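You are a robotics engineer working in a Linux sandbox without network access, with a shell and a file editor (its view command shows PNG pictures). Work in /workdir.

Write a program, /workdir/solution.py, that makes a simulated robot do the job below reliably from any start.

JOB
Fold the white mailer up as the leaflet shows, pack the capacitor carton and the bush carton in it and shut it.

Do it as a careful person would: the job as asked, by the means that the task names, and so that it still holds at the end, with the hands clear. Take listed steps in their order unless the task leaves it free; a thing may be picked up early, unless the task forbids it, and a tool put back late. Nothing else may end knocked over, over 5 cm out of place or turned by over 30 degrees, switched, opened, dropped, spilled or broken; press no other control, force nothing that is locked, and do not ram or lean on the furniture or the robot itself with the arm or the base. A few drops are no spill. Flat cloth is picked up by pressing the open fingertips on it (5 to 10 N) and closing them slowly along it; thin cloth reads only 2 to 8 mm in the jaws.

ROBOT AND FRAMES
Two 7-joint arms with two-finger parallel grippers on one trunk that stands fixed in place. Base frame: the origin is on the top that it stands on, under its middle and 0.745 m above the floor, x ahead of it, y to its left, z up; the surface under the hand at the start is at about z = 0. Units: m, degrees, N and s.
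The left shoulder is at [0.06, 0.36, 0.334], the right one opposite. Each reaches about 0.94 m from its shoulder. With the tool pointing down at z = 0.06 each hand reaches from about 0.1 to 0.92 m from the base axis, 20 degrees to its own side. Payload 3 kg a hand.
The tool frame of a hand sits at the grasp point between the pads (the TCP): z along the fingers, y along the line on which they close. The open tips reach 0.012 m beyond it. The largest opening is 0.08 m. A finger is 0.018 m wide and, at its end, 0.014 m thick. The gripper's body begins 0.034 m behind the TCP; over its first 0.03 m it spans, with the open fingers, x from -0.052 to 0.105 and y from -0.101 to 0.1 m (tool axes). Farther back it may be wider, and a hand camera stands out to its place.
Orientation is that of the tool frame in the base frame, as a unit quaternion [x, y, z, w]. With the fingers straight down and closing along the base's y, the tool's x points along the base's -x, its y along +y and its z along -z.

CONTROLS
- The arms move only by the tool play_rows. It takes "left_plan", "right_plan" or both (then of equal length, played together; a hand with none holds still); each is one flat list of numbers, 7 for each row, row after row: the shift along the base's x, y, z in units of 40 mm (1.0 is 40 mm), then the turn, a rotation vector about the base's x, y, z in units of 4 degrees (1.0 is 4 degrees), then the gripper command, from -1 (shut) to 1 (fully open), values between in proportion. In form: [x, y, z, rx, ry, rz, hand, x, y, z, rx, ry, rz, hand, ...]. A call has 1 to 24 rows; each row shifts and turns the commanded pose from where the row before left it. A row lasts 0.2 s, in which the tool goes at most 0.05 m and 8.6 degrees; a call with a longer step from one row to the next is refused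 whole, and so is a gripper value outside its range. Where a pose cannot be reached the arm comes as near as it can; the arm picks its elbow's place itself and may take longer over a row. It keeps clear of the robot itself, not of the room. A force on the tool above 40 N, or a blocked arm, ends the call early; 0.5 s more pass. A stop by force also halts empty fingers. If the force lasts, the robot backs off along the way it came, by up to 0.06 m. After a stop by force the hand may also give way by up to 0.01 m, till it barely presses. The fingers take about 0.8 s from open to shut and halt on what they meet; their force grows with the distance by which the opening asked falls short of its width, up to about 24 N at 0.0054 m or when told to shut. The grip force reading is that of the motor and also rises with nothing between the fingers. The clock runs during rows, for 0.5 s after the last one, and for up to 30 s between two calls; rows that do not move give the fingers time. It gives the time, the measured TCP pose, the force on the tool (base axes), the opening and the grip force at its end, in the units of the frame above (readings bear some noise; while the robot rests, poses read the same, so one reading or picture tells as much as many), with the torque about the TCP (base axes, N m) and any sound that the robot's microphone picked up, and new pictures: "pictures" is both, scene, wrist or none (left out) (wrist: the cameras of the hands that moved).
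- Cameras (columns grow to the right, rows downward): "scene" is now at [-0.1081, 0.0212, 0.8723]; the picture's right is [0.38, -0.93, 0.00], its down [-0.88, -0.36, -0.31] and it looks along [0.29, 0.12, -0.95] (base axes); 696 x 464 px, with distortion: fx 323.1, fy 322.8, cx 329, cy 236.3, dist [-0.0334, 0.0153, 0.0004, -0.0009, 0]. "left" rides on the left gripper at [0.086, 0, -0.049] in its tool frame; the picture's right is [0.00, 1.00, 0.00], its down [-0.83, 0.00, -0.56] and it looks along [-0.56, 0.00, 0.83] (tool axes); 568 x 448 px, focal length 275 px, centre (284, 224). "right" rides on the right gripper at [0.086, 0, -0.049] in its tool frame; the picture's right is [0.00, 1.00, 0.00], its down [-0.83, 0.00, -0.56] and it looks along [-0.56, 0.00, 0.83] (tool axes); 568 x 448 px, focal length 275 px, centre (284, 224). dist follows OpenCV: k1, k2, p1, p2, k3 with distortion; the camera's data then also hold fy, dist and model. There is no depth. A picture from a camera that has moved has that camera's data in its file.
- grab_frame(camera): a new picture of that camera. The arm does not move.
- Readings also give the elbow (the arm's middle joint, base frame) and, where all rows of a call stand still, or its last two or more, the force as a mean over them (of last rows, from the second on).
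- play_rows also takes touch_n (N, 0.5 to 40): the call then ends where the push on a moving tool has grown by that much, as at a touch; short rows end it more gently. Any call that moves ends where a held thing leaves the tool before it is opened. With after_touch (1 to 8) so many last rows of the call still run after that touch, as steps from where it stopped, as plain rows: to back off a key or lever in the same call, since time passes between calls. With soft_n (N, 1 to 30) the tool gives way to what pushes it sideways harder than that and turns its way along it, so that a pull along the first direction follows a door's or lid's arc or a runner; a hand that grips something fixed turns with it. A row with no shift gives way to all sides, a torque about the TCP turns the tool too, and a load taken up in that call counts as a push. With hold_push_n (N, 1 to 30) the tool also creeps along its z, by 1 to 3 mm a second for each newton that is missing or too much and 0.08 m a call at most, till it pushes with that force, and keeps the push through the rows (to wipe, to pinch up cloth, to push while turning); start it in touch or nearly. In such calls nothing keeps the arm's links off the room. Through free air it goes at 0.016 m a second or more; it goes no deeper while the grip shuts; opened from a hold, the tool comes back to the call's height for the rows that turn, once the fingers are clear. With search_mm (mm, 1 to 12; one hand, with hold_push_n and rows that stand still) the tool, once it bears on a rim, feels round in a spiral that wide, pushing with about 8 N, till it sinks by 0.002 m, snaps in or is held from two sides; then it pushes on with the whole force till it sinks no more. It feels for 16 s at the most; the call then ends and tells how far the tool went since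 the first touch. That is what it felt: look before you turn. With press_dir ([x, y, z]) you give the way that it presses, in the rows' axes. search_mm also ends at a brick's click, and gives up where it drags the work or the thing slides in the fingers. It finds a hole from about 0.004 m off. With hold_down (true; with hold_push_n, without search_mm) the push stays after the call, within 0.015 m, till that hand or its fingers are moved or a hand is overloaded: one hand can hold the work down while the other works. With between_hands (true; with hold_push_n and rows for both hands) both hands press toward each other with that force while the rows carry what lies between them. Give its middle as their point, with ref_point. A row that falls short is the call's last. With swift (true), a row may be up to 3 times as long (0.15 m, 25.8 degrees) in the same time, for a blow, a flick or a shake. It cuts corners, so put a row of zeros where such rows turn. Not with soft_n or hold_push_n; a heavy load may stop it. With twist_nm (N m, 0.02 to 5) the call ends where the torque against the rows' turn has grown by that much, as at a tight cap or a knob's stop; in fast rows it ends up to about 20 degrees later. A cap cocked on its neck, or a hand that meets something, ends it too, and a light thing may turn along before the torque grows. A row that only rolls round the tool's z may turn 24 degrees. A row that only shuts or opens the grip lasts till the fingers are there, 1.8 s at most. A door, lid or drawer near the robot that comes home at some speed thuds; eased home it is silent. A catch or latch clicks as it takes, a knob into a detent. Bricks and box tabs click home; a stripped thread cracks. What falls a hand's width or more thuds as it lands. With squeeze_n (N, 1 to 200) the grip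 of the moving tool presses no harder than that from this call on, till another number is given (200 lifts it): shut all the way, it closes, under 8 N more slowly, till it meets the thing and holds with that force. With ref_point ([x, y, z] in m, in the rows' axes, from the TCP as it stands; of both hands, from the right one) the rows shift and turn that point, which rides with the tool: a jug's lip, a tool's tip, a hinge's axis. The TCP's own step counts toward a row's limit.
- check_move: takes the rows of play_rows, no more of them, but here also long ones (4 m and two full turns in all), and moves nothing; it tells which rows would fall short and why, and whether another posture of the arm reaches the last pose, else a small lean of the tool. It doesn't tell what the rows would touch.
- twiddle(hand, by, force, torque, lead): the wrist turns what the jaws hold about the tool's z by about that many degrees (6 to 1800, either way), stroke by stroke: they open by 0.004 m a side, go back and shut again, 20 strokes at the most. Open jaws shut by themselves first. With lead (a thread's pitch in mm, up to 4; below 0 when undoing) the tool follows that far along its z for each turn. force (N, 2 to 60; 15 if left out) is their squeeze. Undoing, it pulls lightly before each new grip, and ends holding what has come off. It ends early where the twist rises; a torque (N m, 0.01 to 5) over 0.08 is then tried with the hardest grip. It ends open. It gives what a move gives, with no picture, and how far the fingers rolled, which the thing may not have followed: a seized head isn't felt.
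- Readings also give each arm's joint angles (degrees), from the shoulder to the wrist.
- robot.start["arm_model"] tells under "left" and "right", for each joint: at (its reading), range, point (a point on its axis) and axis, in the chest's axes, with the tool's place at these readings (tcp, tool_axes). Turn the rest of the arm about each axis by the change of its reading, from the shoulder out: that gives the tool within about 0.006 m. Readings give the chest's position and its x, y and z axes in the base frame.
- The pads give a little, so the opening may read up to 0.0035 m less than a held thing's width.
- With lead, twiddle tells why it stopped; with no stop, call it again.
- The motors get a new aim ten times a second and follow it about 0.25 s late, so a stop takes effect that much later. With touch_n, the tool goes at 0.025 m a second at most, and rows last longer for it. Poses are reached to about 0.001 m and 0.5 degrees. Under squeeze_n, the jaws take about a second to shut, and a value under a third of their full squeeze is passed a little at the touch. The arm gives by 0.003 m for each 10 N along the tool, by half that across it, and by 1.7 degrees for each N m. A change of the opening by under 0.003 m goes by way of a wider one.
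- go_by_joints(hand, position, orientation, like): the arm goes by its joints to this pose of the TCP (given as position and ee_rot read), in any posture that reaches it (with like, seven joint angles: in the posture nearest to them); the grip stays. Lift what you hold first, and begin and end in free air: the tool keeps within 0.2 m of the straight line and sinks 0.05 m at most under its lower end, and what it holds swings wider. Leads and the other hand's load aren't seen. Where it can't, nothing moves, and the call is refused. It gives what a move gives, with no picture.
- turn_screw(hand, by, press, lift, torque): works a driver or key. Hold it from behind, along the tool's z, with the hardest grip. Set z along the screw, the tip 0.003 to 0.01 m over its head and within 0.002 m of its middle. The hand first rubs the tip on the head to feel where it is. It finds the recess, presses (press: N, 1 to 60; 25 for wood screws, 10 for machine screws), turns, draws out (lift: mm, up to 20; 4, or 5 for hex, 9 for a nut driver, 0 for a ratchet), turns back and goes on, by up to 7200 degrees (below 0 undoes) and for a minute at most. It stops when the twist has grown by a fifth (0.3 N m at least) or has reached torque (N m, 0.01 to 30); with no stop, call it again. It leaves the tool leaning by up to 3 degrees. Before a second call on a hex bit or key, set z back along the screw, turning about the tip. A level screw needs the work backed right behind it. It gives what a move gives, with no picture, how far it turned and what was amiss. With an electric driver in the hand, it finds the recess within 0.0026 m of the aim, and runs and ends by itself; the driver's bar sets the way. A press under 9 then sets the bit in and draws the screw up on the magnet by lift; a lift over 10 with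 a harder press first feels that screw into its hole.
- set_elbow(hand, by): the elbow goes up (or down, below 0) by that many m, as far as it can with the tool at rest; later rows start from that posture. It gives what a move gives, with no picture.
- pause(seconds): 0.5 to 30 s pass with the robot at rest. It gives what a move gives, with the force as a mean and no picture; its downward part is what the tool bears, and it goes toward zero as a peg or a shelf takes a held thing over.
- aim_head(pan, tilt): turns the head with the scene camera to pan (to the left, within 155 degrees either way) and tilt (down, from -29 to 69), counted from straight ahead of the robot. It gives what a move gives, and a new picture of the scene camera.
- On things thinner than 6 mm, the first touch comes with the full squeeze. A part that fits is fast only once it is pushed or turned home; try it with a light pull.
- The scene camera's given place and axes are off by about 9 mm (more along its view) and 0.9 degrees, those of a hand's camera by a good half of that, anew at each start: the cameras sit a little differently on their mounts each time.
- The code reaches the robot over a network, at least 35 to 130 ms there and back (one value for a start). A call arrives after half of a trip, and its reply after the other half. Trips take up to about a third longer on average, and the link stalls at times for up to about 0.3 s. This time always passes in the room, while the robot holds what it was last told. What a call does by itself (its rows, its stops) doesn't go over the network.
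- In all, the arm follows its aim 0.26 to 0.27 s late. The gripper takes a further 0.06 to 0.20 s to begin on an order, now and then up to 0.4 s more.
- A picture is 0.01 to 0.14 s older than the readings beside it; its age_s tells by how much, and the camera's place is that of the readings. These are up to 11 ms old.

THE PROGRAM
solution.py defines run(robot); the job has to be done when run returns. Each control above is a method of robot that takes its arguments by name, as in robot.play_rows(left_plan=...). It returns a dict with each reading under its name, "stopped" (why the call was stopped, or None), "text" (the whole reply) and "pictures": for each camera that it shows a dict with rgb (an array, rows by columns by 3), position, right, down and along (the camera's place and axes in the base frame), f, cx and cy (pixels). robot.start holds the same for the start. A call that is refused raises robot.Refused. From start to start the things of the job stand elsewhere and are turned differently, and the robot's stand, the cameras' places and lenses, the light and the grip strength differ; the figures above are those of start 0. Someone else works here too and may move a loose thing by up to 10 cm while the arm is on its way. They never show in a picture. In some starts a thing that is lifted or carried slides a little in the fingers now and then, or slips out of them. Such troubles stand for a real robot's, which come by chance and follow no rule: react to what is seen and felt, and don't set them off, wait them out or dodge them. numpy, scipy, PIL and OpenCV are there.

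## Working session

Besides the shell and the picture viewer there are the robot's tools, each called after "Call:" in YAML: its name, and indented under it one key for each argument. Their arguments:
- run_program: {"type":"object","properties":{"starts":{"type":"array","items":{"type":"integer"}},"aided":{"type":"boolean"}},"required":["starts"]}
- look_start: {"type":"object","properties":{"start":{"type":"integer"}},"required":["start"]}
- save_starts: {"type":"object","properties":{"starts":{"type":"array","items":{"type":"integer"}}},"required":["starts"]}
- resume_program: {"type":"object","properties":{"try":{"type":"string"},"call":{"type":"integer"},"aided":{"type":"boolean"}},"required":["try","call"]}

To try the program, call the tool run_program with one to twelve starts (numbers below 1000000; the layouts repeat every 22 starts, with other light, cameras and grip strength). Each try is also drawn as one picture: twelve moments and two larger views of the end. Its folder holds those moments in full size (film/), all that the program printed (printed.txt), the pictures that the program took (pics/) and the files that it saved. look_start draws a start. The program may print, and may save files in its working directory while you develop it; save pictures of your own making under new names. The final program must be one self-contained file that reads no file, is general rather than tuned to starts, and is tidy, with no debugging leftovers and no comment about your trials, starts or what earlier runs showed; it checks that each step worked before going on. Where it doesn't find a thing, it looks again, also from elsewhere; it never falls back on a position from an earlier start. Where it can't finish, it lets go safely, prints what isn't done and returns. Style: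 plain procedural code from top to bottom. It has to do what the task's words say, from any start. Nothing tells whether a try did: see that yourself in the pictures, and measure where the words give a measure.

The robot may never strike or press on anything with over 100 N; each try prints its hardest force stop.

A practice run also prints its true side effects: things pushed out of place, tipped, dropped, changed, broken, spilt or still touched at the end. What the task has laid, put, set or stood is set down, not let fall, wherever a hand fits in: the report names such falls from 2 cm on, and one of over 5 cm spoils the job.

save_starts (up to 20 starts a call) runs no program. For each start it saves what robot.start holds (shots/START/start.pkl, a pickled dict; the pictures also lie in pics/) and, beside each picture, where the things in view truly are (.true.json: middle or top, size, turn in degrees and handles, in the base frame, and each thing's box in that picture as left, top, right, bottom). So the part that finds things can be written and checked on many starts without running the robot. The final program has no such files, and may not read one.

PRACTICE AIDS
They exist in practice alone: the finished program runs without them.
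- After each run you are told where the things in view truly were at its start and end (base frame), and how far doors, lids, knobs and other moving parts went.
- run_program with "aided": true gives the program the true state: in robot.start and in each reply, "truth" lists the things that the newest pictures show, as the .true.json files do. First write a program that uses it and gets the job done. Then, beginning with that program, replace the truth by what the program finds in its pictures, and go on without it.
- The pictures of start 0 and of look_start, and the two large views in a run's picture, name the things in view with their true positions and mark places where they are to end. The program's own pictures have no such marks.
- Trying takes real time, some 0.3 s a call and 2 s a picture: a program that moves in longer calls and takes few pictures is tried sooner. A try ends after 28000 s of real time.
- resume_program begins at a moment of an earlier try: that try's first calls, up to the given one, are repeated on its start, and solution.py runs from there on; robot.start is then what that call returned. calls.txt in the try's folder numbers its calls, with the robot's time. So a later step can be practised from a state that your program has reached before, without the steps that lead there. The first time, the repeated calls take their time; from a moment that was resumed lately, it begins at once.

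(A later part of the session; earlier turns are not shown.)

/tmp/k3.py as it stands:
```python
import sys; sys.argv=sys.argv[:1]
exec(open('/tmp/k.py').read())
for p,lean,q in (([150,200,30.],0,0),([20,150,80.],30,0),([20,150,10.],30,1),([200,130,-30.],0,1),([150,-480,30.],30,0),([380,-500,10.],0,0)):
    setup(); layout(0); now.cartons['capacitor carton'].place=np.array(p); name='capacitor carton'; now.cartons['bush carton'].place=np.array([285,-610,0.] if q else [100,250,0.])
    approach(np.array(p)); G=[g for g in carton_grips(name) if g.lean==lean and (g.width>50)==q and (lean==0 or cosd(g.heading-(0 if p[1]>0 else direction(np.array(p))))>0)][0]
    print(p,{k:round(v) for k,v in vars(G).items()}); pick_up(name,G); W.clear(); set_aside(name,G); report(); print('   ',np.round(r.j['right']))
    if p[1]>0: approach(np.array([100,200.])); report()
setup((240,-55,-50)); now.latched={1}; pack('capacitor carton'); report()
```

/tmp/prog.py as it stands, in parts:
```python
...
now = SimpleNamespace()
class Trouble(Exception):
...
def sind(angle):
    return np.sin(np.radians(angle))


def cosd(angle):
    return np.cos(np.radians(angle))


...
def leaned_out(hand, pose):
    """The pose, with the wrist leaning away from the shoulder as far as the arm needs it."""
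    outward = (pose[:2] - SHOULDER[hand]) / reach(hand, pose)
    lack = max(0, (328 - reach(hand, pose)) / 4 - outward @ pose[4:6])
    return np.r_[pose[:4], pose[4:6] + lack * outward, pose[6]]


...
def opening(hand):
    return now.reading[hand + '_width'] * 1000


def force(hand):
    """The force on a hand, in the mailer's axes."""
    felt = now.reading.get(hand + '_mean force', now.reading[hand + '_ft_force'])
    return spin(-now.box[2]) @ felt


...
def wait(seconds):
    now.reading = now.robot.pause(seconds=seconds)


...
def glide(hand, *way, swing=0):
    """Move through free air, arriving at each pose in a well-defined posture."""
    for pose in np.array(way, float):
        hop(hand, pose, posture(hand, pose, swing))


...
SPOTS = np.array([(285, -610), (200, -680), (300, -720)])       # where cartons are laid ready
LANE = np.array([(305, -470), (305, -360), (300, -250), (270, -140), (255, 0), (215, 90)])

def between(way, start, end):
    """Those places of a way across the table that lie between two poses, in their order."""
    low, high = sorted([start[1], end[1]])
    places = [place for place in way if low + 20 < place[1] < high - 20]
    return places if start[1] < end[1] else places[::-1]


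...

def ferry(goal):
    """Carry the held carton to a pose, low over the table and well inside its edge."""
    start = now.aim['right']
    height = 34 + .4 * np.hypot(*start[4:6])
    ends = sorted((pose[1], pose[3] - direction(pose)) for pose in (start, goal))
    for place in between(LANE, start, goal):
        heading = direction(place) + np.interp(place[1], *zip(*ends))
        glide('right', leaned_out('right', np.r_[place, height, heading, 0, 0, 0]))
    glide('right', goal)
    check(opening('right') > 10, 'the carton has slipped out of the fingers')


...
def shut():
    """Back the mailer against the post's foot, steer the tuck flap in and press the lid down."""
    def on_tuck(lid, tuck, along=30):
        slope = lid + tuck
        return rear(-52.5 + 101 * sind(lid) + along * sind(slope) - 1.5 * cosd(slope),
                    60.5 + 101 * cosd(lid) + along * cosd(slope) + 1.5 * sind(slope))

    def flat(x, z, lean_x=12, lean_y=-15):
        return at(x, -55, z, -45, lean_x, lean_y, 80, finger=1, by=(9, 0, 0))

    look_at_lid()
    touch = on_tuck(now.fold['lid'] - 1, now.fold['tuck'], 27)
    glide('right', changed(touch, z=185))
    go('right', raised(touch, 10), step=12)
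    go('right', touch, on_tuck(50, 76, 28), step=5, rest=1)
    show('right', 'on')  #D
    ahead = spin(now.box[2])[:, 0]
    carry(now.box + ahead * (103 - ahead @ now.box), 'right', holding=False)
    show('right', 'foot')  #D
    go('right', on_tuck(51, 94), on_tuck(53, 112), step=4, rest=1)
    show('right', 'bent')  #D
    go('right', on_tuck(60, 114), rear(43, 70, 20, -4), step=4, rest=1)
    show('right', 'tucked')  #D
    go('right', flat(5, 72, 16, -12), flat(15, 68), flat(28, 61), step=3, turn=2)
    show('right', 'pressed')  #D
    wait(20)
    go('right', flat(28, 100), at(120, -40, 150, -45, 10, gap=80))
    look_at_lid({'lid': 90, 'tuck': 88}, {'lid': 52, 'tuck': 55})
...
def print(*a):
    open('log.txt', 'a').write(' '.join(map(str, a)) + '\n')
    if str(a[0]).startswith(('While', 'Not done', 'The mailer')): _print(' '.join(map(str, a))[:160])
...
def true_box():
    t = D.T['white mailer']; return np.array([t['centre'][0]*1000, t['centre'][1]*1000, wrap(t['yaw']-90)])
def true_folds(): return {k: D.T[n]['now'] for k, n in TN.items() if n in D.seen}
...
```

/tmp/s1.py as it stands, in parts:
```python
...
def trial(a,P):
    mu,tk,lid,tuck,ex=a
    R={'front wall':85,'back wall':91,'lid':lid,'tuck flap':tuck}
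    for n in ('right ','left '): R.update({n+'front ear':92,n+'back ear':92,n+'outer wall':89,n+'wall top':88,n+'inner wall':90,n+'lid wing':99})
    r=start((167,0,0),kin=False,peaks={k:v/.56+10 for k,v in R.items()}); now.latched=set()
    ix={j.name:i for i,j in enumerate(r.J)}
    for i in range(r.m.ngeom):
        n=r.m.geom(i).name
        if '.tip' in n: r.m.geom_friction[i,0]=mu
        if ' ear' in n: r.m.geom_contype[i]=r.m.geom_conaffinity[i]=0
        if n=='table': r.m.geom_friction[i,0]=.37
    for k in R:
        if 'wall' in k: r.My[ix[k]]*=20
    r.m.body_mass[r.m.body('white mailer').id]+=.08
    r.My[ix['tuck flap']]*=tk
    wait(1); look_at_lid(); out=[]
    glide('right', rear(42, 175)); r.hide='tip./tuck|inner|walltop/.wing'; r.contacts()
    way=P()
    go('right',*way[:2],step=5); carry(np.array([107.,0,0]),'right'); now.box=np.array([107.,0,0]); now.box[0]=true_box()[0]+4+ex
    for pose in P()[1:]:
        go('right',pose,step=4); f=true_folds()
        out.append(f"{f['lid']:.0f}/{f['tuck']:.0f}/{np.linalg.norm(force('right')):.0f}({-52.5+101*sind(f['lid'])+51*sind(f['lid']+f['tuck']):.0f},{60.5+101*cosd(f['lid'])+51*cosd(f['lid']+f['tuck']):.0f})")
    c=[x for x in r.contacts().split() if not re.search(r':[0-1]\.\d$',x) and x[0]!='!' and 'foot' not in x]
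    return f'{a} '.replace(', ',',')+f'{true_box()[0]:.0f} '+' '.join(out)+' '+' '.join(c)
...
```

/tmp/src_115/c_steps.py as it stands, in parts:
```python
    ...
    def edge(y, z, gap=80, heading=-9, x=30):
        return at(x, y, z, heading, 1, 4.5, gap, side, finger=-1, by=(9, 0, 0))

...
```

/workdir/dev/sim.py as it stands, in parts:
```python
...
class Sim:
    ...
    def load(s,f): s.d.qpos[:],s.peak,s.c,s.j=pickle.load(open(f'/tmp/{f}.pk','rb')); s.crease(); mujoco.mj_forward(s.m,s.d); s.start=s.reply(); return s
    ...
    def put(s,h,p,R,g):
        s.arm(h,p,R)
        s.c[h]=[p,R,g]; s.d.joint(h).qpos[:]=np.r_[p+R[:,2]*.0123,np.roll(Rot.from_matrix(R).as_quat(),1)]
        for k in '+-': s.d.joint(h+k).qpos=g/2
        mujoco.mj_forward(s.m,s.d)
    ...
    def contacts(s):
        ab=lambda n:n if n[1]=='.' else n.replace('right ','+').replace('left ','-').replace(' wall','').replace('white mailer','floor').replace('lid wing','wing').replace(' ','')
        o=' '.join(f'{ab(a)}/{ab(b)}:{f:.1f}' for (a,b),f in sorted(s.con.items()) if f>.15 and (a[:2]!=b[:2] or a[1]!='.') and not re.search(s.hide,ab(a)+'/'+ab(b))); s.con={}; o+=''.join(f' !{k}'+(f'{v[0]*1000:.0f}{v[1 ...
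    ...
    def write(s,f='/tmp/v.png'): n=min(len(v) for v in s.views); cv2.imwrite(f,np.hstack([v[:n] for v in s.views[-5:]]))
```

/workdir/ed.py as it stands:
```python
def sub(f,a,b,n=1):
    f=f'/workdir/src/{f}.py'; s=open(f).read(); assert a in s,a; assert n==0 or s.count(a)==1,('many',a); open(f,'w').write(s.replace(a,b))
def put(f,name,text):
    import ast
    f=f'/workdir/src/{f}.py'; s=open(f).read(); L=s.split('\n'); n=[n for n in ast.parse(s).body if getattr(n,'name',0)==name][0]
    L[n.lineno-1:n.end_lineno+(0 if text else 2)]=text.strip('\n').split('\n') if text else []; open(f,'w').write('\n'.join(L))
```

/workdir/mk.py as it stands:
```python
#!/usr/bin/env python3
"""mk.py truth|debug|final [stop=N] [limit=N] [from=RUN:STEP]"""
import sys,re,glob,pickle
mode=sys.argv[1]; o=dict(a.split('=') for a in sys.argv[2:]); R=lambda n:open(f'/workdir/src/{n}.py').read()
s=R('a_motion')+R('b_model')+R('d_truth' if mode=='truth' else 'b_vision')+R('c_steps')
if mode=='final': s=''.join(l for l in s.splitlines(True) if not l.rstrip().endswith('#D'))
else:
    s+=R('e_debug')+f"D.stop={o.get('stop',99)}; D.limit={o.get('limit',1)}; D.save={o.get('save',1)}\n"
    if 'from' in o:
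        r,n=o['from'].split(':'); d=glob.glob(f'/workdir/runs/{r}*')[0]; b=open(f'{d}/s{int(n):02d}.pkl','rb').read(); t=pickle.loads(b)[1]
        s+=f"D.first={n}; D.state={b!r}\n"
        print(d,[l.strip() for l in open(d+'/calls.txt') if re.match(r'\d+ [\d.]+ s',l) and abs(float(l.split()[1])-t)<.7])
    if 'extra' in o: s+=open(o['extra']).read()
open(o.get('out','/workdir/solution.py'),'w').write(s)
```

```bash
cd /workdir && sed -n 40,50p dev/sim.py | cut -c1-330; python3 - <<'EOF'
import json,glob
for s in range(22):
    T={}
    for f in glob.glob(f'/workdir/shots/{s}/**/*.true.json',recursive=True):
        d=json.load(open(f)); d=d if isinstance(d,list) else d.get('things') or list(d.values())[0]
        for t in d:
            if 'mailer' not in t['name']: T[t['name']]=t
    print(s,' '.join(f"{n[:9]}:{[round(x*1000) for x in t.get('centre',t.get('top'))][:3 if 'leaf' in n else 2]}{round(t.get('yaw',0))}".replace(' ','') for n,t in sorted(T.items())), [t['size'] for n,t in T.items() if 'leaf' in n] if s<2 else '')
EOF
```

```text
def spheres(h,j):
    p,R,P,A=kin.fk(h,np.radians(j)); P=P*1000; sg=1 if h=='right' else -1; e=P[4]+A[4]*384*np.sign((P[3]-P[4])@A[4]); L=lambda a,b,r,n=6:[np.r_[a+(b-a)*t,r] for t in np.linspace(0,1,n)]
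    tip=p*1000+R[:,2]*12.3; side=A[5]*sg
    out=L(P[1],P[2],60)+L(P[3]-55*A[3],P[3]+55*A[3],56,3)+L(e,(e+P[4])/2,58)+L((e+P[4])/2+70*side,P[4]+95*side,30)+L(P[4],P[4]+80*side,52,3)+L(tip-R[:,2]*125,tip-R[:,2]*258,44,4)
    return np.array(out+[np.r_[tip+R@v,0] for k in ('body','block','cam') for v in HAND[k]]+[np.r_[tip+R@[36*np.cos(a),36*np.sin(a),-301],4] for a in np.arange(16)*np.pi/8]+[np.r_[tip,9]])
def clear(h,j):
    X=spheres(h,j); C,r=X[:,:3],X[:,3]; o={k:min((np.linalg.norm(C-np.clip(C,a,b),axis=1)-r).min() for a,b in v) for k,v in BOXES.items()}
    m=(C[:,2]-r<265)&(C[:,1]-r<90); edge=np.interp(C[:,1],[-400,-320,-272,-115,0,20,90],[335,342,354,383,360,375,375])
    o['leaf']=min(((edge+.577*C[:,2]-C[:,0])*.866-r)[m],default=99); return o
class Sim:
    class Refused(Exception): pass
0 bushcart:[170,215]-129 capacitor:[35,228]-47 greensho:[601,264]0 switchba:[579,662,468]-90 yellowt-:[311,308]0 [[0.42, 0.193, 0.265]]
1 bushcart:[171,-707]13 capacitor:[134,-583]-54 greensho:[-251,-714]0 yellowt-:[39,-758]0 []
2 bushcart:[259,-539]-61 capacitor:[358,-537]131 greensho:[-251,-614]0 switchba:[-229,-1012,468]90 yellowt-:[39,-658]0 
3 bushcart:[183,126]136 capacitor:[96,127]58 greensho:[601,264]0 switchba:[579,662,468]-90 yellowt-:[311,308]0 
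4 bushcart:[210,151]-71 capacitor:[167,244]-69 greensho:[601,264]0 yellowt-:[311,308]0 
5 bushcart:[138,209]47 capacitor:[13,199]-82 greensho:[601,265]0 switchba:[578,662,468]-90 yellowt-:[311,308]0 
6 bushcart:[24,174]154 capacitor:[130,210]10 greensho:[601,265]0 yellowt-:[311,308]0 
7 bushcart:[132,-670]44 capacitor:[285,-654]165 yellowt-:[-11,-708]0 
8 bushcart:[312,-661]-179 capacitor:[313,-525]-157 
9 bushcart:[195,-678]-143 capacitor:[329,-519]109 greensho:[-251,-614]0 switchba:[-229,-1012,468]90 yellowt-:[39,-658]0 
10 bushcart:[238,-570]-155 capacitor:[280,-698]-171 
11 bushcart:[200,-568]-174 capacitor:[289,-556]143 greensho:[-201,-664]0 switchba:[-179,-1062,468]90 yellowt-:[89,-708]0 
12 bushcart:[184,-593]-166 capacitor:[236,-744]-161 yellowt-:[-11,-708]0 
13 bushcart:[279,-517]-139 capacitor:[145,-562]86 greensho:[-301,-664]0 yellowt-:[-11,-708]0 
14 bushcart:[257,-694]-164 capacitor:[321,-609]-71 greensho:[-251,-714]0 yellowt-:[39,-758]0 
15 bushcart:[214,-675]173 capacitor:[313,-474]36 
16 bushcart:[140,196]85 capacitor:[56,179]145 greensho:[601,265]0 yellowt-:[311,308]0 
17 bushcart:[251,-683]106 capacitor:[282,-594]35 switchba:[-279,-1062,468]90 yellowt-:[-11,-708]0 
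18 bushcart:[182,-751]-14 capacitor:[172,-611]-172 patterned:[746,217]-90 yellowt-:[-11,-708]0 
19 bushcart:[143,163]113 capacitor:[38,157]-174 greensho:[601,265]0 switchba:[578,662,468]-90 yellowt-:[311,308]0 
20 bushcart:[384,-581]-111 capacitor:[239,-620]-25 greensho:[-201,-665]0 switchba:[-179,-1062,468]90 yellowt-:[89,-708]0 
21 bushcart:[25,169]49 capacitor:[122,206]-121 greensho:[601,265]0 switchba:[578,662,468]-90 yellowt-:[311,308]0 
```

```bash
cd /workdir && python3 /tmp/o1.py 0 3 4 5 6 16 19 21; cat /tmp/o1.py | cut -c1-250
```

```text
import pickle,numpy as np,cv2,sys
def ortho(p):
    xs=np.arange(700,-150,-3.5); ys=np.arange(450,-900,-3.5)
    X,Y=np.meshgrid(xs,ys,indexing='ij'); P=np.dstack([X,Y,0*X])/1000-np.array(p['position'])
    z=P@p['along']; u=P@p['right']/z; v=P@p['down']/z
    if p.get('dist') is not None:
        r=np.minimum(u*u+v*v,2); k=1+r*(p['dist'][0]+r*p['dist'][1]); u*=k; v*=k
    im=cv2.remap(p['rgb'],np.float32(u*p['f']+p['cx']),np.float32(v*p['f']+p['cy']),1); im[z<.05]=0
    return im
ims=[]
for L in map(int,sys.argv[1:]):
    st=[]
    for s in range(L,62,22):
        d=pickle.load(open(f'shots/{s}/start.pkl','rb'))
        for c in ('scene','right','left'): st.append(ortho(d['pictures'][c]))
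    st=np.array(st).astype(float)
    sc=abs((st[...,2]+1)/(st[...,0]+1)-.52)+(st[...,0]<70)
    im=np.ascontiguousarray(np.take_along_axis(st,sc.argmin(0)[None,...,None],0)[0].astype(np.uint8))
    for x in range(0,700,100):
        for y in range(-800,450,100): cv2.circle(im,(int((450-y)/3.5),int((700-x)/3.5)),1 if x and y else 2,(255,0,0) if (x,y)!=(400,-500) else (0,0,255),-1 if (x,y)!=(400,-500) else 4)
    cv2.putText(im,str(L),(5,20),0,.6,(255,255,0),2)
    ims.append(im[...,::-1])
while len(ims)%3: ims.append(0*ims[0])
cv2.imwrite('/tmp/sheet.png',np.vstack([np.hstack(ims[i:i+3]) for i in range(0,len(ims),3)]))
```

View /tmp/sheet.png

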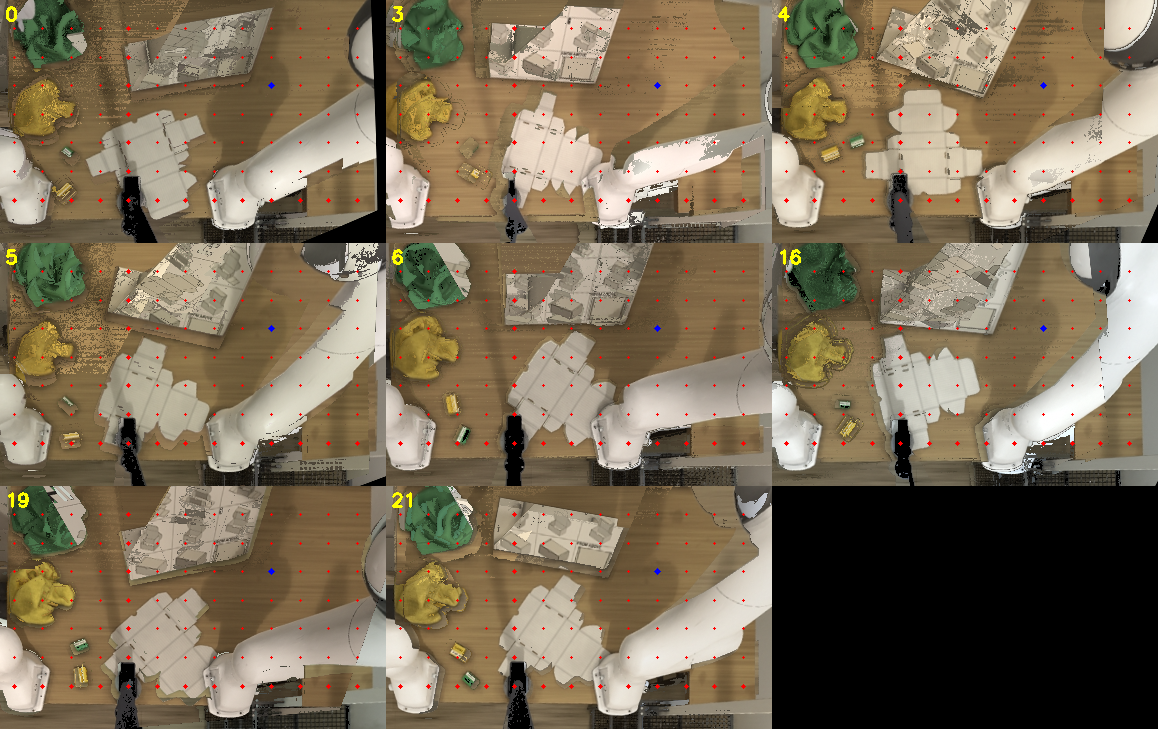

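```bash
cd /workdir && sed -i 's/\[-400,-320,-272,-115,0,20,90\],\[335,342,354,383,360,375,375\]/[-470,-450,-365,-345,-320,-272,-115,0,20,90],[900,425,400,345,342,354,383,360,375,375]/' dev/sim.py && cat > /tmp/p.py <<'EOF'
from ed import *
sub('c_steps',"LANE = np.array([(305, -470), (305, -360), (300, -250), (270, -140), (255, 0), (215, 90)])","""LANE = np.array([(305, -480, -165), (295, -380, -175), (285, -270, -150), (265, -140, -105),
                 (255, 0, -65), (215, 100, -45)])       # x, y and heading""")
put('c_steps','ferry','''
def ferry(goal):
    """Carry the held carton to a pose, low over the table and well inside its edge."""
    height = 34 + .4 * np.hypot(*now.aim['right'][4:6])
    glide('right', *[leaned_out('right', np.r_[x, y, height, heading, 0, 0, 0])
                     for x, y, heading in between(LANE, now.aim['right'], goal)], goal)
    check(opening('right') > 10, 'the carton has slipped out of the fingers')
''')
EOF
PYTHONPATH=. python3 /tmp/p.py; ./mk.py truth out=/tmp/prog.py; python3 /tmp/k3.py | cut -c1-110
cat > /tmp/s2.py <<'EOF'
src=open('/tmp/s1.py').read(); exec(src[:src.index("    wait(1); look_at_lid")].replace('(a,P)','(a)')+'''    global show,look,check
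    out=[]
    def show(h,tag=''):
        f=true_folds(); out.append(f"{tag[:4]} @{true_box()[0]:.0f} {f['lid']:.0f}/{f['tuck']:.0f}/{np.linalg.norm(force('right')):.0f}({-52.5+101*sind(f['lid'])+51*sind(f['lid']+f['tuck']):.0f},{60.5+101*cosd(f['lid'])+51*cosd(f['lid']+f['tuck']):.0f})")
    def look(*a,**k): look0(*a,**k); now.box=now.box+[ex,0,0]
    check=lambda *a:0
    wait(1); r.hide='tip./tuck|inner|walltop/.wing|tip./lid'; r.contacts(); shut()
    return f'{a} '.replace(', ',',')+' '.join(out)+' '+' '.join(x for x in r.contacts().split() if not re.search(r':[0-1]\\.\\d$',x) and 'foot' not in x and x[0]!='!')
''')
look0=look
from multiprocessing import Pool
print('\n'.join(Pool(2).map(trial,[(.4,1,33,62,1),(1,1,33,62,1),(.4,1.3,38,58,2),(.7,.8,30,64,-2),(.4,1,28,55,2),(.4,1,52,55,1)])))
EOF
python3 /tmp/s2.py
```

```text
[150, 200, 30.0] {'heading': 30, 'lean': 0, 'width': 40, 'shift': 0, 'gap': 50, 'cost': 10}
    [-48.  -1.   0. 167.   0.  14. -90.]
[20, 150, 80.0] {'heading': 80, 'lean': 30, 'width': 40, 'shift': 0, 'gap': 64, 'cost': 34}
   set_aside 622 go('right', raised(pose, 6), step=15,  | Rtable=13 [15, -30, 0, 147, 0, 63]
   set_aside 623 go('right', raised(pose, 1), step=2) | Rtable=8 [15, -30, 0, 147, 0, 63]
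    [ -88.   10.   26.  149.   24.   46. -154.]
[20, 150, 10.0] {'heading': -80, 'lean': 30, 'width': 62, 'shift': 0, 'gap': 80, 'cost': 39}
   ferry 610 glide('right', *[leaned_out('right', n | Rpost=-3 [15, -30, 0, 147, 0, 63]
   set_aside 622 go('right', raised(pose, 6), step=15,  | Rtable=13 [15, -30, 0, 147, 0, 63]
   set_aside 623 go('right', raised(pose, 1), step=2) | Rtable=8 [15, -30, 0, 147, 0, 63]
    [-103.   11.   23.  147.   24.   47. -153.]
[200, 130, -30.0] {'heading': -120, 'lean': 0, 'width': 62, 'shift': 0, 'gap': 80, 'cost': 10}
    [-66.   1.   0. 165.   0.  14. -90.]
[150, -480, 30.0] {'heading': 30, 'lean': 30, 'width': 40, 'shift': 0, 'gap': 64, 'cost': 36}
   ferry 610 glide('right', *[leaned_out('right', n | Rj3=-101 Rj4=0 [-85, 16, 27, 152, 26, 36]
   set_aside 622 go('right', raised(pose, 6), step=15,  | Rtable=13 [54, -47, 0, 158, 0, 69]
   set_aside 623 go('right', raised(pose, 1), step=2) | Rtable=8 [54, -47, 0, 158, 0, 69]
    [ -88.   10.   26.  149.   24.   46. -154.]
[380, -500, 10.0] {'heading': -170, 'lean': 0, 'width': 40, 'shift': 0, 'gap': 64, 'cost': 2}
    [-48.  -1.   0. 167.   0.  14. -90.]
   watch -23 def watch(hand, *outcomes, still=False | Rdev=-15 [37, -27, 0, 162, 0, 45]
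   ferry 610 glide('right', *[leaned_out('right', n | Rleaf=-1 [54, -47, 0, 158, 0, 69]
(0.4,1,33,62,1) on @167 53/66/1(73,97) foot @106 50/77/2(66,94) bent @106 56/114/5(40,66) tuck @106 68/114/5(39,47) pres @110 89/89/2(50,11) 
(1,1,33,62,1) on @167 52/69/1(71,97) foot @106 50/78/2(65,95) bent @106 56/114/5(40,66) tuck @106 70/114/4(39,44) pres @116 89/89/3(50,11) 
(0.4,1.3,38,58,2) on @167 53/63/1(74,98) foot @106 55/65/2(74,94) bent @109 70/87/13(62,49) tuck @109 83/72/22(69,27) pres @114 85/44/12(88,38) front/tuckflap:5.0
(0.7,0.8,30,64,-2) on @167 52/74/1(68,93) foot @108 49/84/1(61,92) bent @106 56/116/4(39,66) tuck @106 67/115/6(39,48) pres @116 89/89/3(50,11) 
(0.4,1,28,55,2) on @167 54/61/1(75,98) foot @106 52/72/2(69,94) bent @106 58/113/6(41,63) tuck @106 68/114/6(40,47) pres @110 89/89/2(50,11) 
(0.4,1,52,55,1) on @167 56/55/0(79,98) foot @167 61/55/0(82,86) bent @167 62/55/0(82,85) tuck @167 84/44/8(88,39) pres @172 85/41/7(90,40) front/tuckflap:2.0
```

```bash
cd /workdir && grep -o '.\{60\}name="foot".\{100\}' dev/sim.py; grep -n "foot" dev/sim.py | cut -c1-300
```

```text
me="table" friction="0.7" type="plane" size="2 2 .1"/><geom name="foot" type="cylinder" size=".052 .005" pos="0 0 .017"/><geom name="post" type="cylinder" size=".022 .2" p
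37:    x=f'<mujoco><compiler angle="radian"/><option timestep="0.002" integrator="implicitfast" cone="elliptic" impratio="50" noslip_iterations="4"><flag multiccd="enable"/></option><default><geom friction="0.35" solref="0.006 1" solimp="0.97 0.995 0.001"/></default><asset>{"".join(A)}</asset><world
```

```bash
cd /workdir && sed -i 's/size=".052 .005"/size=".049 .005"/' dev/sim.py && python3 - <<'EOF'
s=open('/tmp/s2.py').read()
s=s[:s.index("print('\\n'.join(Pool")]+'''
def variant(fn,*pairs):
    src=re.search(r'def %s\\(.*?\\n\\n\\n'%fn,open('/tmp/prog.py').read(),re.S).group(0)
    for a,b in pairs: assert a in src,a; src=src.replace(a,b)
    exec(src,globals())
C=[(.4,1,33,62,1),(1,1,33,62,1),(.35,1.3,38,58,2),(.7,.8,30,64,-2),(.35,1,28,55,3),(.4,1,52,55,1),(.35,.8,35,64,-2),(.8,1.2,52,58,1)]
for V in eval(sys.argv[1]):
    variant('shut',*V); print(V); print('\\n'.join(Pool(2).map(trial,C)))
'''
open('/tmp/s2.py','w').write(s)
EOF
cat > /tmp/p.py <<'EOF'
from ed import *
sub('c_steps',"""    touch = on_tuck(now.fold['lid'] - 1, now.fold['tuck'], 27)
""","""    lid, tuck = now.fold['lid'], now.fold['tuck']
    touch, pressed = on_tuck(lid - 1, tuck, 38), max(48, lid + 6)
""")
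sub('c_steps',"on_tuck(50, 76, 28)","on_tuck(pressed, 80, 38)")
sub('c_steps',"""(103 - ahead @ now.box), 'right', holding=False)
""","""(99 - ahead @ now.box), 'right', holding=False)
    now.box += 4 * ahead        # the foot has stopped the mailer before the finger
""")
sub('c_steps',"on_tuck(51, 94), on_tuck(53, 112)","on_tuck(pressed, 94, 32), on_tuck(53, 112)")
EOF
PYTHONPATH=. python3 /tmp/p.py; ./mk.py truth out=/tmp/prog.py; python3 /tmp/s2.py "[[],[('max(48','max(52'),('tuck, 38','tuck, 41'),('80, 38','80, 41'),('94, 32','94, 34'),('53, 112','54, 110')]]"
```

```text
[]
(0.4,1,33,62,1) on @167 49/75/1(66,97) foot @103 48/82/2(62,95) bent @103 51/109/3(44,76) tuck @103 69/108/5(44,45) pres @107 89/89/2(50,10) 
(1,1,33,62,1) on @167 49/76/1(66,98) foot @103 47/84/2(60,96) bent @103 50/109/3(43,79) tuck @104 75/100/7(49,36) pres @115 89/89/3(50,11) 
(0.35,1.3,38,58,2) on @166 53/66/1(73,96) foot @103 56/67/1(74,90) bent @105 66/96/5(56,53) tuck @105 78/96/6(52,31) pres @106 90/89/2(50,10) 
(0.7,0.8,30,64,-2) on @167 49/79/1(64,95) foot @105 45/89/1(56,96) bent @103 49/111/2(41,79) tuck @103 70/108/6(44,44) pres @115 89/89/3(50,11) 
(0.35,1,28,55,3) on @167 50/72/1(68,98) foot @103 46/85/2(58,98) bent @103 48/109/3(43,81) tuck @103 69/108/5(45,45) pres @105 90/89/2(50,10) 
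(0.4,1,52,55,1) on @166 66/59/1(82,72) foot @105 70/61/1(81,62) bent @103 73/60/1(81,56) tuck @103 85/42/5(89,39) pres @110 86/34/11(92,42) front/tuckflap:3.1
(0.35,0.8,35,64,-2) on @167 50/77/1(65,94) foot @104 49/83/1(61,93) bent @103 53/110/3(43,73) tuck @103 69/111/4(42,46) pres @105 89/89/2(50,10) 
(0.8,1.2,52,58,1) on @162 63/63/1(79,76) foot @103 64/74/2(72,67) bent @106 66/95/3(56,54) tuck @106 78/93/7(54,30) pres @113 90/88/2(50,10) R.tip-/front:2.1
[('max(48', 'max(52'), ('tuck, 38', 'tuck, 41'), ('80, 38', '80, 41'), ('94, 32', '94, 34'), ('53, 112', '54, 110')]
(0.4,1,33,62,1) on @167 54/74/1(69,88) foot @103 51/84/1(62,88) bent @103 49/108/3(44,79) tuck @103 67/109/5(44,49) pres @109 89/89/2(50,11) 
(1,1,33,62,1) on @164 55/70/2(72,89) foot @103 51/84/1(62,88) bent @103 50/108/3(44,79) tuck @104 69/106/7(46,46) pres @115 89/89/3(50,11) 
(0.35,1.3,38,58,2) on @166 57/67/1(74,88) foot @103 56/75/2(70,83) bent @103 55/104/4(48,70) tuck @103 71/105/6(47,42) pres @106 90/89/2(50,10) 
(0.7,0.8,30,64,-2) on @167 53/79/1(66,86) foot @107 48/91/1(56,89) bent @103 47/110/2(42,82) tuck @103 66/110/6(43,51) pres @116 89/89/3(50,11) 
(0.35,1,28,55,3) on @167 55/71/1(72,89) foot @103 51/84/2(62,89) bent @103 49/108/3(44,80) tuck @103 66/110/5(44,50) pres @107 89/89/2(50,11) 
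(0.4,1,52,55,1) on @166 67/60/1(81,71) foot @104 70/62/1(80,62) bent @105 78/62/4(79,43) tuck @103 84/43/5(88,40) pres @110 85/37/11(91,42) back/-walltop:6.4 back/+walltop:6.3 front/tuckflap:3.0
(0.35,0.8,35,64,-2) on @167 54/78/1(67,86) foot @104 51/86/1(60,87) bent @103 50/108/2(44,78) tuck @103 68/111/4(42,48) pres @105 89/89/2(50,10) 
(0.8,1.2,52,58,1) on @164 64/64/1(79,74) foot @103 64/73/2(73,67) bent @106 65/95/4(57,56) tuck @106 79/93/7(54,30) pres @113 90/88/2(50,10) R.tip-/front:2.1
```

```bash
cd /workdir && cat > /tmp/p.py <<'EOF'
from ed import *
for a,b in [('max(48','max(52'),('tuck, 38','tuck, 41'),('80, 38','80, 41'),('94, 32','94, 34'),('53, 112','54, 110')]: sub('c_steps',a,b)
EOF
PYTHONPATH=. python3 /tmp/p.py; ./mk.py debug limit=6; python3 -m pyflakes solution.py 2>/dev/null | head; python3 /tmp/e9.py 127.27.71 127.27.39 | tail -3
```

```text
127.27.71 r shutg the lid e[ 0.2 0.5 -0.4] m0.79 t+=87/78
2 sd [0.6 0.5 0.1] med [0.6 0.5 0.3] t 0.42511773109436035 m [70.1 70.5 72.4 74.7]
```

Call:
run_program:
  starts: [4,19,22,25,30,45,9,10,13,15,17,18]
  aided: true

```text
start 4: the program ran to its end; ended at 358 s after 316 calls; force stops 0; side effects: none; picture: runs/128_start4/film.png
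truly, at the start (base frame, m): white mailer middle [0.132, -0.086, 0.002], turned -89.0 degrees; capacitor carton middle [0.167, 0.244, 0.009], turned -69.0 degrees; white mailer inside top [0.136, -0.086, 0.003], turned -89.0 degrees; bush carton middle [0.21, 0.151, 0.009], turned -71.0 degrees; mailer leaflet middle [0.519, -0.132, 0.133], turned -108.0 degrees; yellow t-shirt middle [0.311, 0.308, 0.032], its own corners (two of the hem, then the upper outer ends) [[0.29, 0.365, 0.001], [0.337, 0.315, 0.001], [0.301, 0.202, 0.004], [0.275, 0.28, 0.001]], the middle of its top edge [0.278, 0.293, 0.059], 18% lying open; green shorts middle [0.601, 0.264, 0.031], its own corners (two of the hem, then the upper outer ends) [[0.638, 0.233, 0.001], [0.675, 0.33, 0.002], [0.484, 0.33, 0.002], [0.559, 0.211, 0.002]], the middle of its top edge [0.5, 0.178, 0.001], 22% lying open; white mailer tuck flap middle [0.371, -0.081, 0.002], turned to -0.0 degrees (shut 90.0, open 0.0); white mailer lid middle [0.294, -0.083, 0.002], turned to -0.0 degrees (shut 90.0, open 0.0); white mailer right lid wing middle [0.297, -0.181, 0.002], turned to 0.0 degrees (shut 90.0, open 0.0); white mailer left lid wing middle [0.292, 0.016, 0.002], turned to 0.0 degrees (shut 90.0, open 0.0); white mailer back wall middle [0.214, -0.084, 0.002], turned to -0.0 degrees (shut 90.0, open 0.0); white mailer right back ear middle [0.215, -0.192, 0.002], turned to 0.0 degrees (shut 90.0, open 0.0)
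truly, at the end (base frame, m): white mailer middle [0.068, -0.135, 0.002], turned -154.0 degrees; capacitor carton middle [0.201, -0.679, 0.009], turned -156.0 degrees; white mailer inside top [0.07, -0.139, 0.003], turned -154.0 degrees; bush carton middle [0.286, -0.611, 0.009], turned -140.0 degrees; white mailer left inner wall middle [0.233, -0.055, 0.002], turned to 0.0 degrees (shut 90.0, open 0.0); white mailer left wall top middle [0.204, -0.069, 0.002], turned to 0.0 degrees (shut 90.0, open 0.0); white mailer left front ear middle [0.13, -0.016, 0.002], turned to 0.1 degrees (shut 90.0, open 0.0); white mailer left outer wall middle [0.174, -0.084, 0.002], turned to 0.0 degrees (shut 90.0, open 0.0); white mailer left back ear middle [0.2, -0.161, 0.002], turned to 0.0 degrees (shut 90.0, open 0.0); yellow t-shirt middle [0.311, 0.308, 0.032], its own corners (two of the hem, then the upper outer ends) [[0.29, 0.365, 0.001], [0.337, 0.315, 0.001], [0.301, 0.202, 0.004], [0.275, 0.28, 0.001]], the middle of its top edge [0.279, 0.292, 0.059], 18% lying open; white mailer front wall middle [0.032, -0.062, 0.002], turned to 0.5 degrees (shut 90.0, open 0.0); mailer leaflet middle [0.519, -0.132, 0.133], turned -108.0 degrees; white mailer left lid wing middle [0.228, -0.239, 0.002], turned to 0.1 degrees (shut 90.0, open 0.0); white mailer back wall middle [0.104, -0.209, 0.002], turned to 0.0 degrees (shut 90.0, open 0.0); white mailer lid middle [0.139, -0.281, 0.002], turned to 0.1 degrees (shut 90.0, open 0.0); white mailer right front ear middle [-0.064, -0.11, 0.002], turned to 0.0 degrees (shut 90.0, open 0.0)
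truly, parts that move: white mailer tuck flap turns from 90 (shut) to 0 (open) degrees: -0 at the start, -0 to -0 on the way, 0 at the end; white mailer lid turns from 90 (shut) to 0 (open) degrees: -0 at the start, -0 to 0.1 on the way, 0.1 at the end; white mailer right lid wing turns from 90 (shut) to 0 (open) degrees: 0 at the start, 0 to 0.1 on the way, 0.1 at the end; white mailer left lid wing turns from 90 (shut) to 0 (open) degrees: 0 at the start, 0 to 0.1 on the way, 0.1 at the end; white mailer back wall turns from 90 (shut) to 0 (open) degrees: -0 at the start, -0.1 to 0.1 on the way, 0 at the end; white mailer right back ear turns from 90 (shut) to 0 (open) degrees: 0 at the start, 0 to 0.2 on the way, 0.2 at the end; white mailer right inner wall turns from 90 (shut) to 0 (open) degrees: 0 at the start, 0 to 0 on the way, -0 at the end; white mailer right wall top turns from 90 (shut) to 0 (open) degrees: 0 at the start, 0 to 0 on the way, -0 at the end
While placing the blank: out of reach
While drawing back the left hand: out of reach
While drawing back the left hand: out of reach
While placing the blank: out of reach
While placing the blank: out of reach
While placing the blank: out of reach
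Not done: placing the blank, measuring the right camera, raising the front wall, creasing the back wall, raising the back wall, folding the left ears, raising t

start 19: the program ran to its end; ended at 268 s after 225 calls; force stops 4, the hardest at 45 N; side effects: none; picture: runs/128_start19/film.png
truly, at the start (base frame, m): white mailer middle [0.183, -0.098, 0.002], turned 132.0 degrees; capacitor carton middle [0.038, 0.157, 0.009], turned -174.0 degrees; white mailer inside top [0.18, -0.101, 0.003], turned 132.0 degrees; bush carton middle [0.143, 0.163, 0.009], turned 113.0 degrees; green shorts middle [0.601, 0.265, 0.031], its own corners (two of the hem, then the upper outer ends) [[0.638, 0.234, 0.001], [0.675, 0.331, 0.002], [0.484, 0.33, 0.002], [0.559, 0.211, 0.002]], the middle of its top edge [0.5, 0.178, 0.001], 22% lying open; mailer leaflet middle [0.501, -0.194, 0.133], turned -78.0 degrees; yellow t-shirt middle [0.311, 0.308, 0.032], its own corners (two of the hem, then the upper outer ends) [[0.29, 0.365, 0.001], [0.337, 0.315, 0.001], [0.301, 0.202, 0.004], [0.275, 0.28, 0.001]], the middle of its top edge [0.278, 0.293, 0.059], 18% lying open; white mailer left front ear middle [0.315, -0.125, 0.002], turned to -0.0 degrees (shut 90.0, open 0.0); white mailer left inner wall middle [0.305, -0.235, 0.002], turned to 0.0 degrees (shut 90.0, open 0.0); white mailer left wall top middle [0.284, -0.211, 0.002], turned to 0.0 degrees (shut 90.0, open 0.0); white mailer left outer wall middle [0.262, -0.186, 0.002], turned to -0.0 degrees (shut 90.0, open 0.0); switch base leaflet middle [0.578, 0.662, 0.468], turned -90.0 degrees; white mailer front wall middle [0.244, -0.044, 0.002], turned to 0.0 degrees (shut 90.0, open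 0.0)
truly, at the end (base frame, m): white mailer middle [0.191, -0.114, 0.002], turned 90.0 degrees; white mailer inside top [0.187, -0.114, 0.003], turned 90.0 degrees; bush carton middle [0.287, -0.607, 0.009], turned 42.0 degrees; mailer leaflet middle [0.507, -0.194, 0.133], turned -79.0 degrees; white mailer front wall middle [0.269, -0.114, 0.016], turned to 30.1 degrees (shut 90.0, open 0.0); white mailer right front ear middle [0.268, -0.007, 0.016], turned to 0.1 degrees (shut 90.0, open 0.0); white mailer left front ear middle [0.268, -0.222, 0.016], turned to 0.1 degrees (shut 90.0, open 0.0); white mailer right wall top middle [0.191, 0.036, 0.002], turned to -0.0 degrees (shut 90.0, open 0.0); white mailer right inner wall middle [0.191, 0.069, 0.002], turned to -0.0 degrees (shut 90.0, open 0.0); white mailer right outer wall middle [0.191, 0.004, 0.002], turned to 0.1 degrees (shut 90.0, open 0.0); white mailer left outer wall middle [0.191, -0.232, 0.002], turned to 0.0 degrees (shut 90.0, open 0.0); white mailer right back ear middle [0.11, -0.006, 0.002], turned to 0.1 degrees (shut 90.0, open 0.0); white mailer left wall top middle [0.191, -0.265, 0.002], turned to -0.0 degrees (shut 90.0, open 0.0); white mailer left inner wall middle [0.191, -0.297, 0.002], turned to -0.0 degrees (shut 90.0, open 0.0); white mailer back wall middle [0.109, -0.114, 0.002], turned to 0.0 degrees (shut 90.0, open 0.0); white mailer left back ear middle [0.11, -0.222, 0.002], turned to 0.0 degrees (shut 90.0, open 0.0)
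truly, parts that move: white mailer left front ear turns from 90 (shut) to 0 (open) degrees: -0 at the start, -0 to 0.1 on the way, 0.1 at the end; white mailer left inner wall turns from 90 (shut) to 0 (open) degrees: 0 at the start, 0 to 0 on the way, -0 at the end; white mailer left wall top turns from 90 (shut) to 0 (open) degrees: 0 at the start, 0 to 0 on the way, -0 at the end; white mailer left outer wall turns from 90 (shut) to 0 (open) degrees: -0 at the start, -0 to -0 on the way, 0 at the end; white mailer front wall turns from 90 (shut) to 0 (open) degrees: 0 at the start, 0 to 65 on the way, 30.1 at the end; white mailer left back ear turns from 90 (shut) to 0 (open) degrees: 0 at the start, 0 to 0 on the way, 0 at the end; white mailer right front ear turns from 90 (shut) to 0 (open) degrees: -0 at the start, -0 to 0.1 on the way, 0.1 at the end; white mailer right outer wall turns from 90 (shut) to 0 (open) degrees: -0 at the start, -0 to 0.1 on the way, 0.1 at the end
While clearing the table: the capacitor carton is not seen where it was
While raising the front wall: stopped in row 2 (left hand): the force on the tool passed its limit at 40 N (the readings are from after the stop); the commanded
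While raising the front wall: stopped in row 3 (right hand): the force on the tool passed its limit at 41 N (the readings are from after the stop) (hand on the 
While raising the front wall: stopped in row 3 (right hand): the force on the tool passed its limit at 45 N (the readings are from after the stop) (hand on the 
While raising the front wall: stopped in row 3 (right hand): the force on the tool passed its limit at 45 N (the readings are from after the stop) (hand on the 
Not done: raising the front wall, creasing the back wall, raising the back wall, folding the left ears, raising the left wall, rolling the left wall in, folding

start 22: the program ran to its end; ended at 261 s after 252 calls; force stops 4, the hardest at 47 N; side effects: none; picture: runs/128_start22/film.png
truly, at the start (base frame, m): white mailer middle [0.19, -0.055, 0.002], turned 111.0 degrees; capacitor carton middle [0.035, 0.228, 0.009], turned -47.0 degrees; white mailer inside top [0.187, -0.057, 0.003], turned 111.0 degrees; bush carton middle [0.17, 0.215, 0.009], turned -129.0 degrees; yellow t-shirt middle [0.311, 0.308, 0.032], its own corners (two of the hem, then the upper outer ends) [[0.29, 0.365, 0.001], [0.337, 0.315, 0.001], [0.301, 0.202, 0.004], [0.275, 0.28, 0.001]], the middle of its top edge [0.278, 0.293, 0.059], 18% lying open; mailer leaflet middle [0.495, -0.199, 0.133], turned -80.0 degrees; green shorts middle [0.601, 0.264, 0.031], its own corners (two of the hem, then the upper outer ends) [[0.638, 0.233, 0.001], [0.675, 0.33, 0.002], [0.484, 0.33, 0.002], [0.559, 0.211, 0.002]], the middle of its top edge [0.5, 0.178, 0.001], 22% lying open; white mailer right front ear middle [0.227, 0.075, 0.002], turned to -0.0 degrees (shut 90.0, open 0.0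); white mailer right inner wall middle [0.125, 0.116, 0.002], turned to 0.0 degrees (shut 90.0, open 0.0); white mailer right wall top middle [0.136, 0.086, 0.002], turned to 0.0 degrees (shut 90.0, open 0.0); white mailer right outer wall middle [0.148, 0.055, 0.002], turned to -0.0 degrees (shut 90.0, open 0.0); white mailer left front ear middle [0.304, -0.127, 0.002], turned to -0.0 degrees (shut 90.0, open 0.0); white mailer front wall middle [0.267, -0.026, 0.002], turned to 0.0 degrees (shut 90.0, open 0.0)
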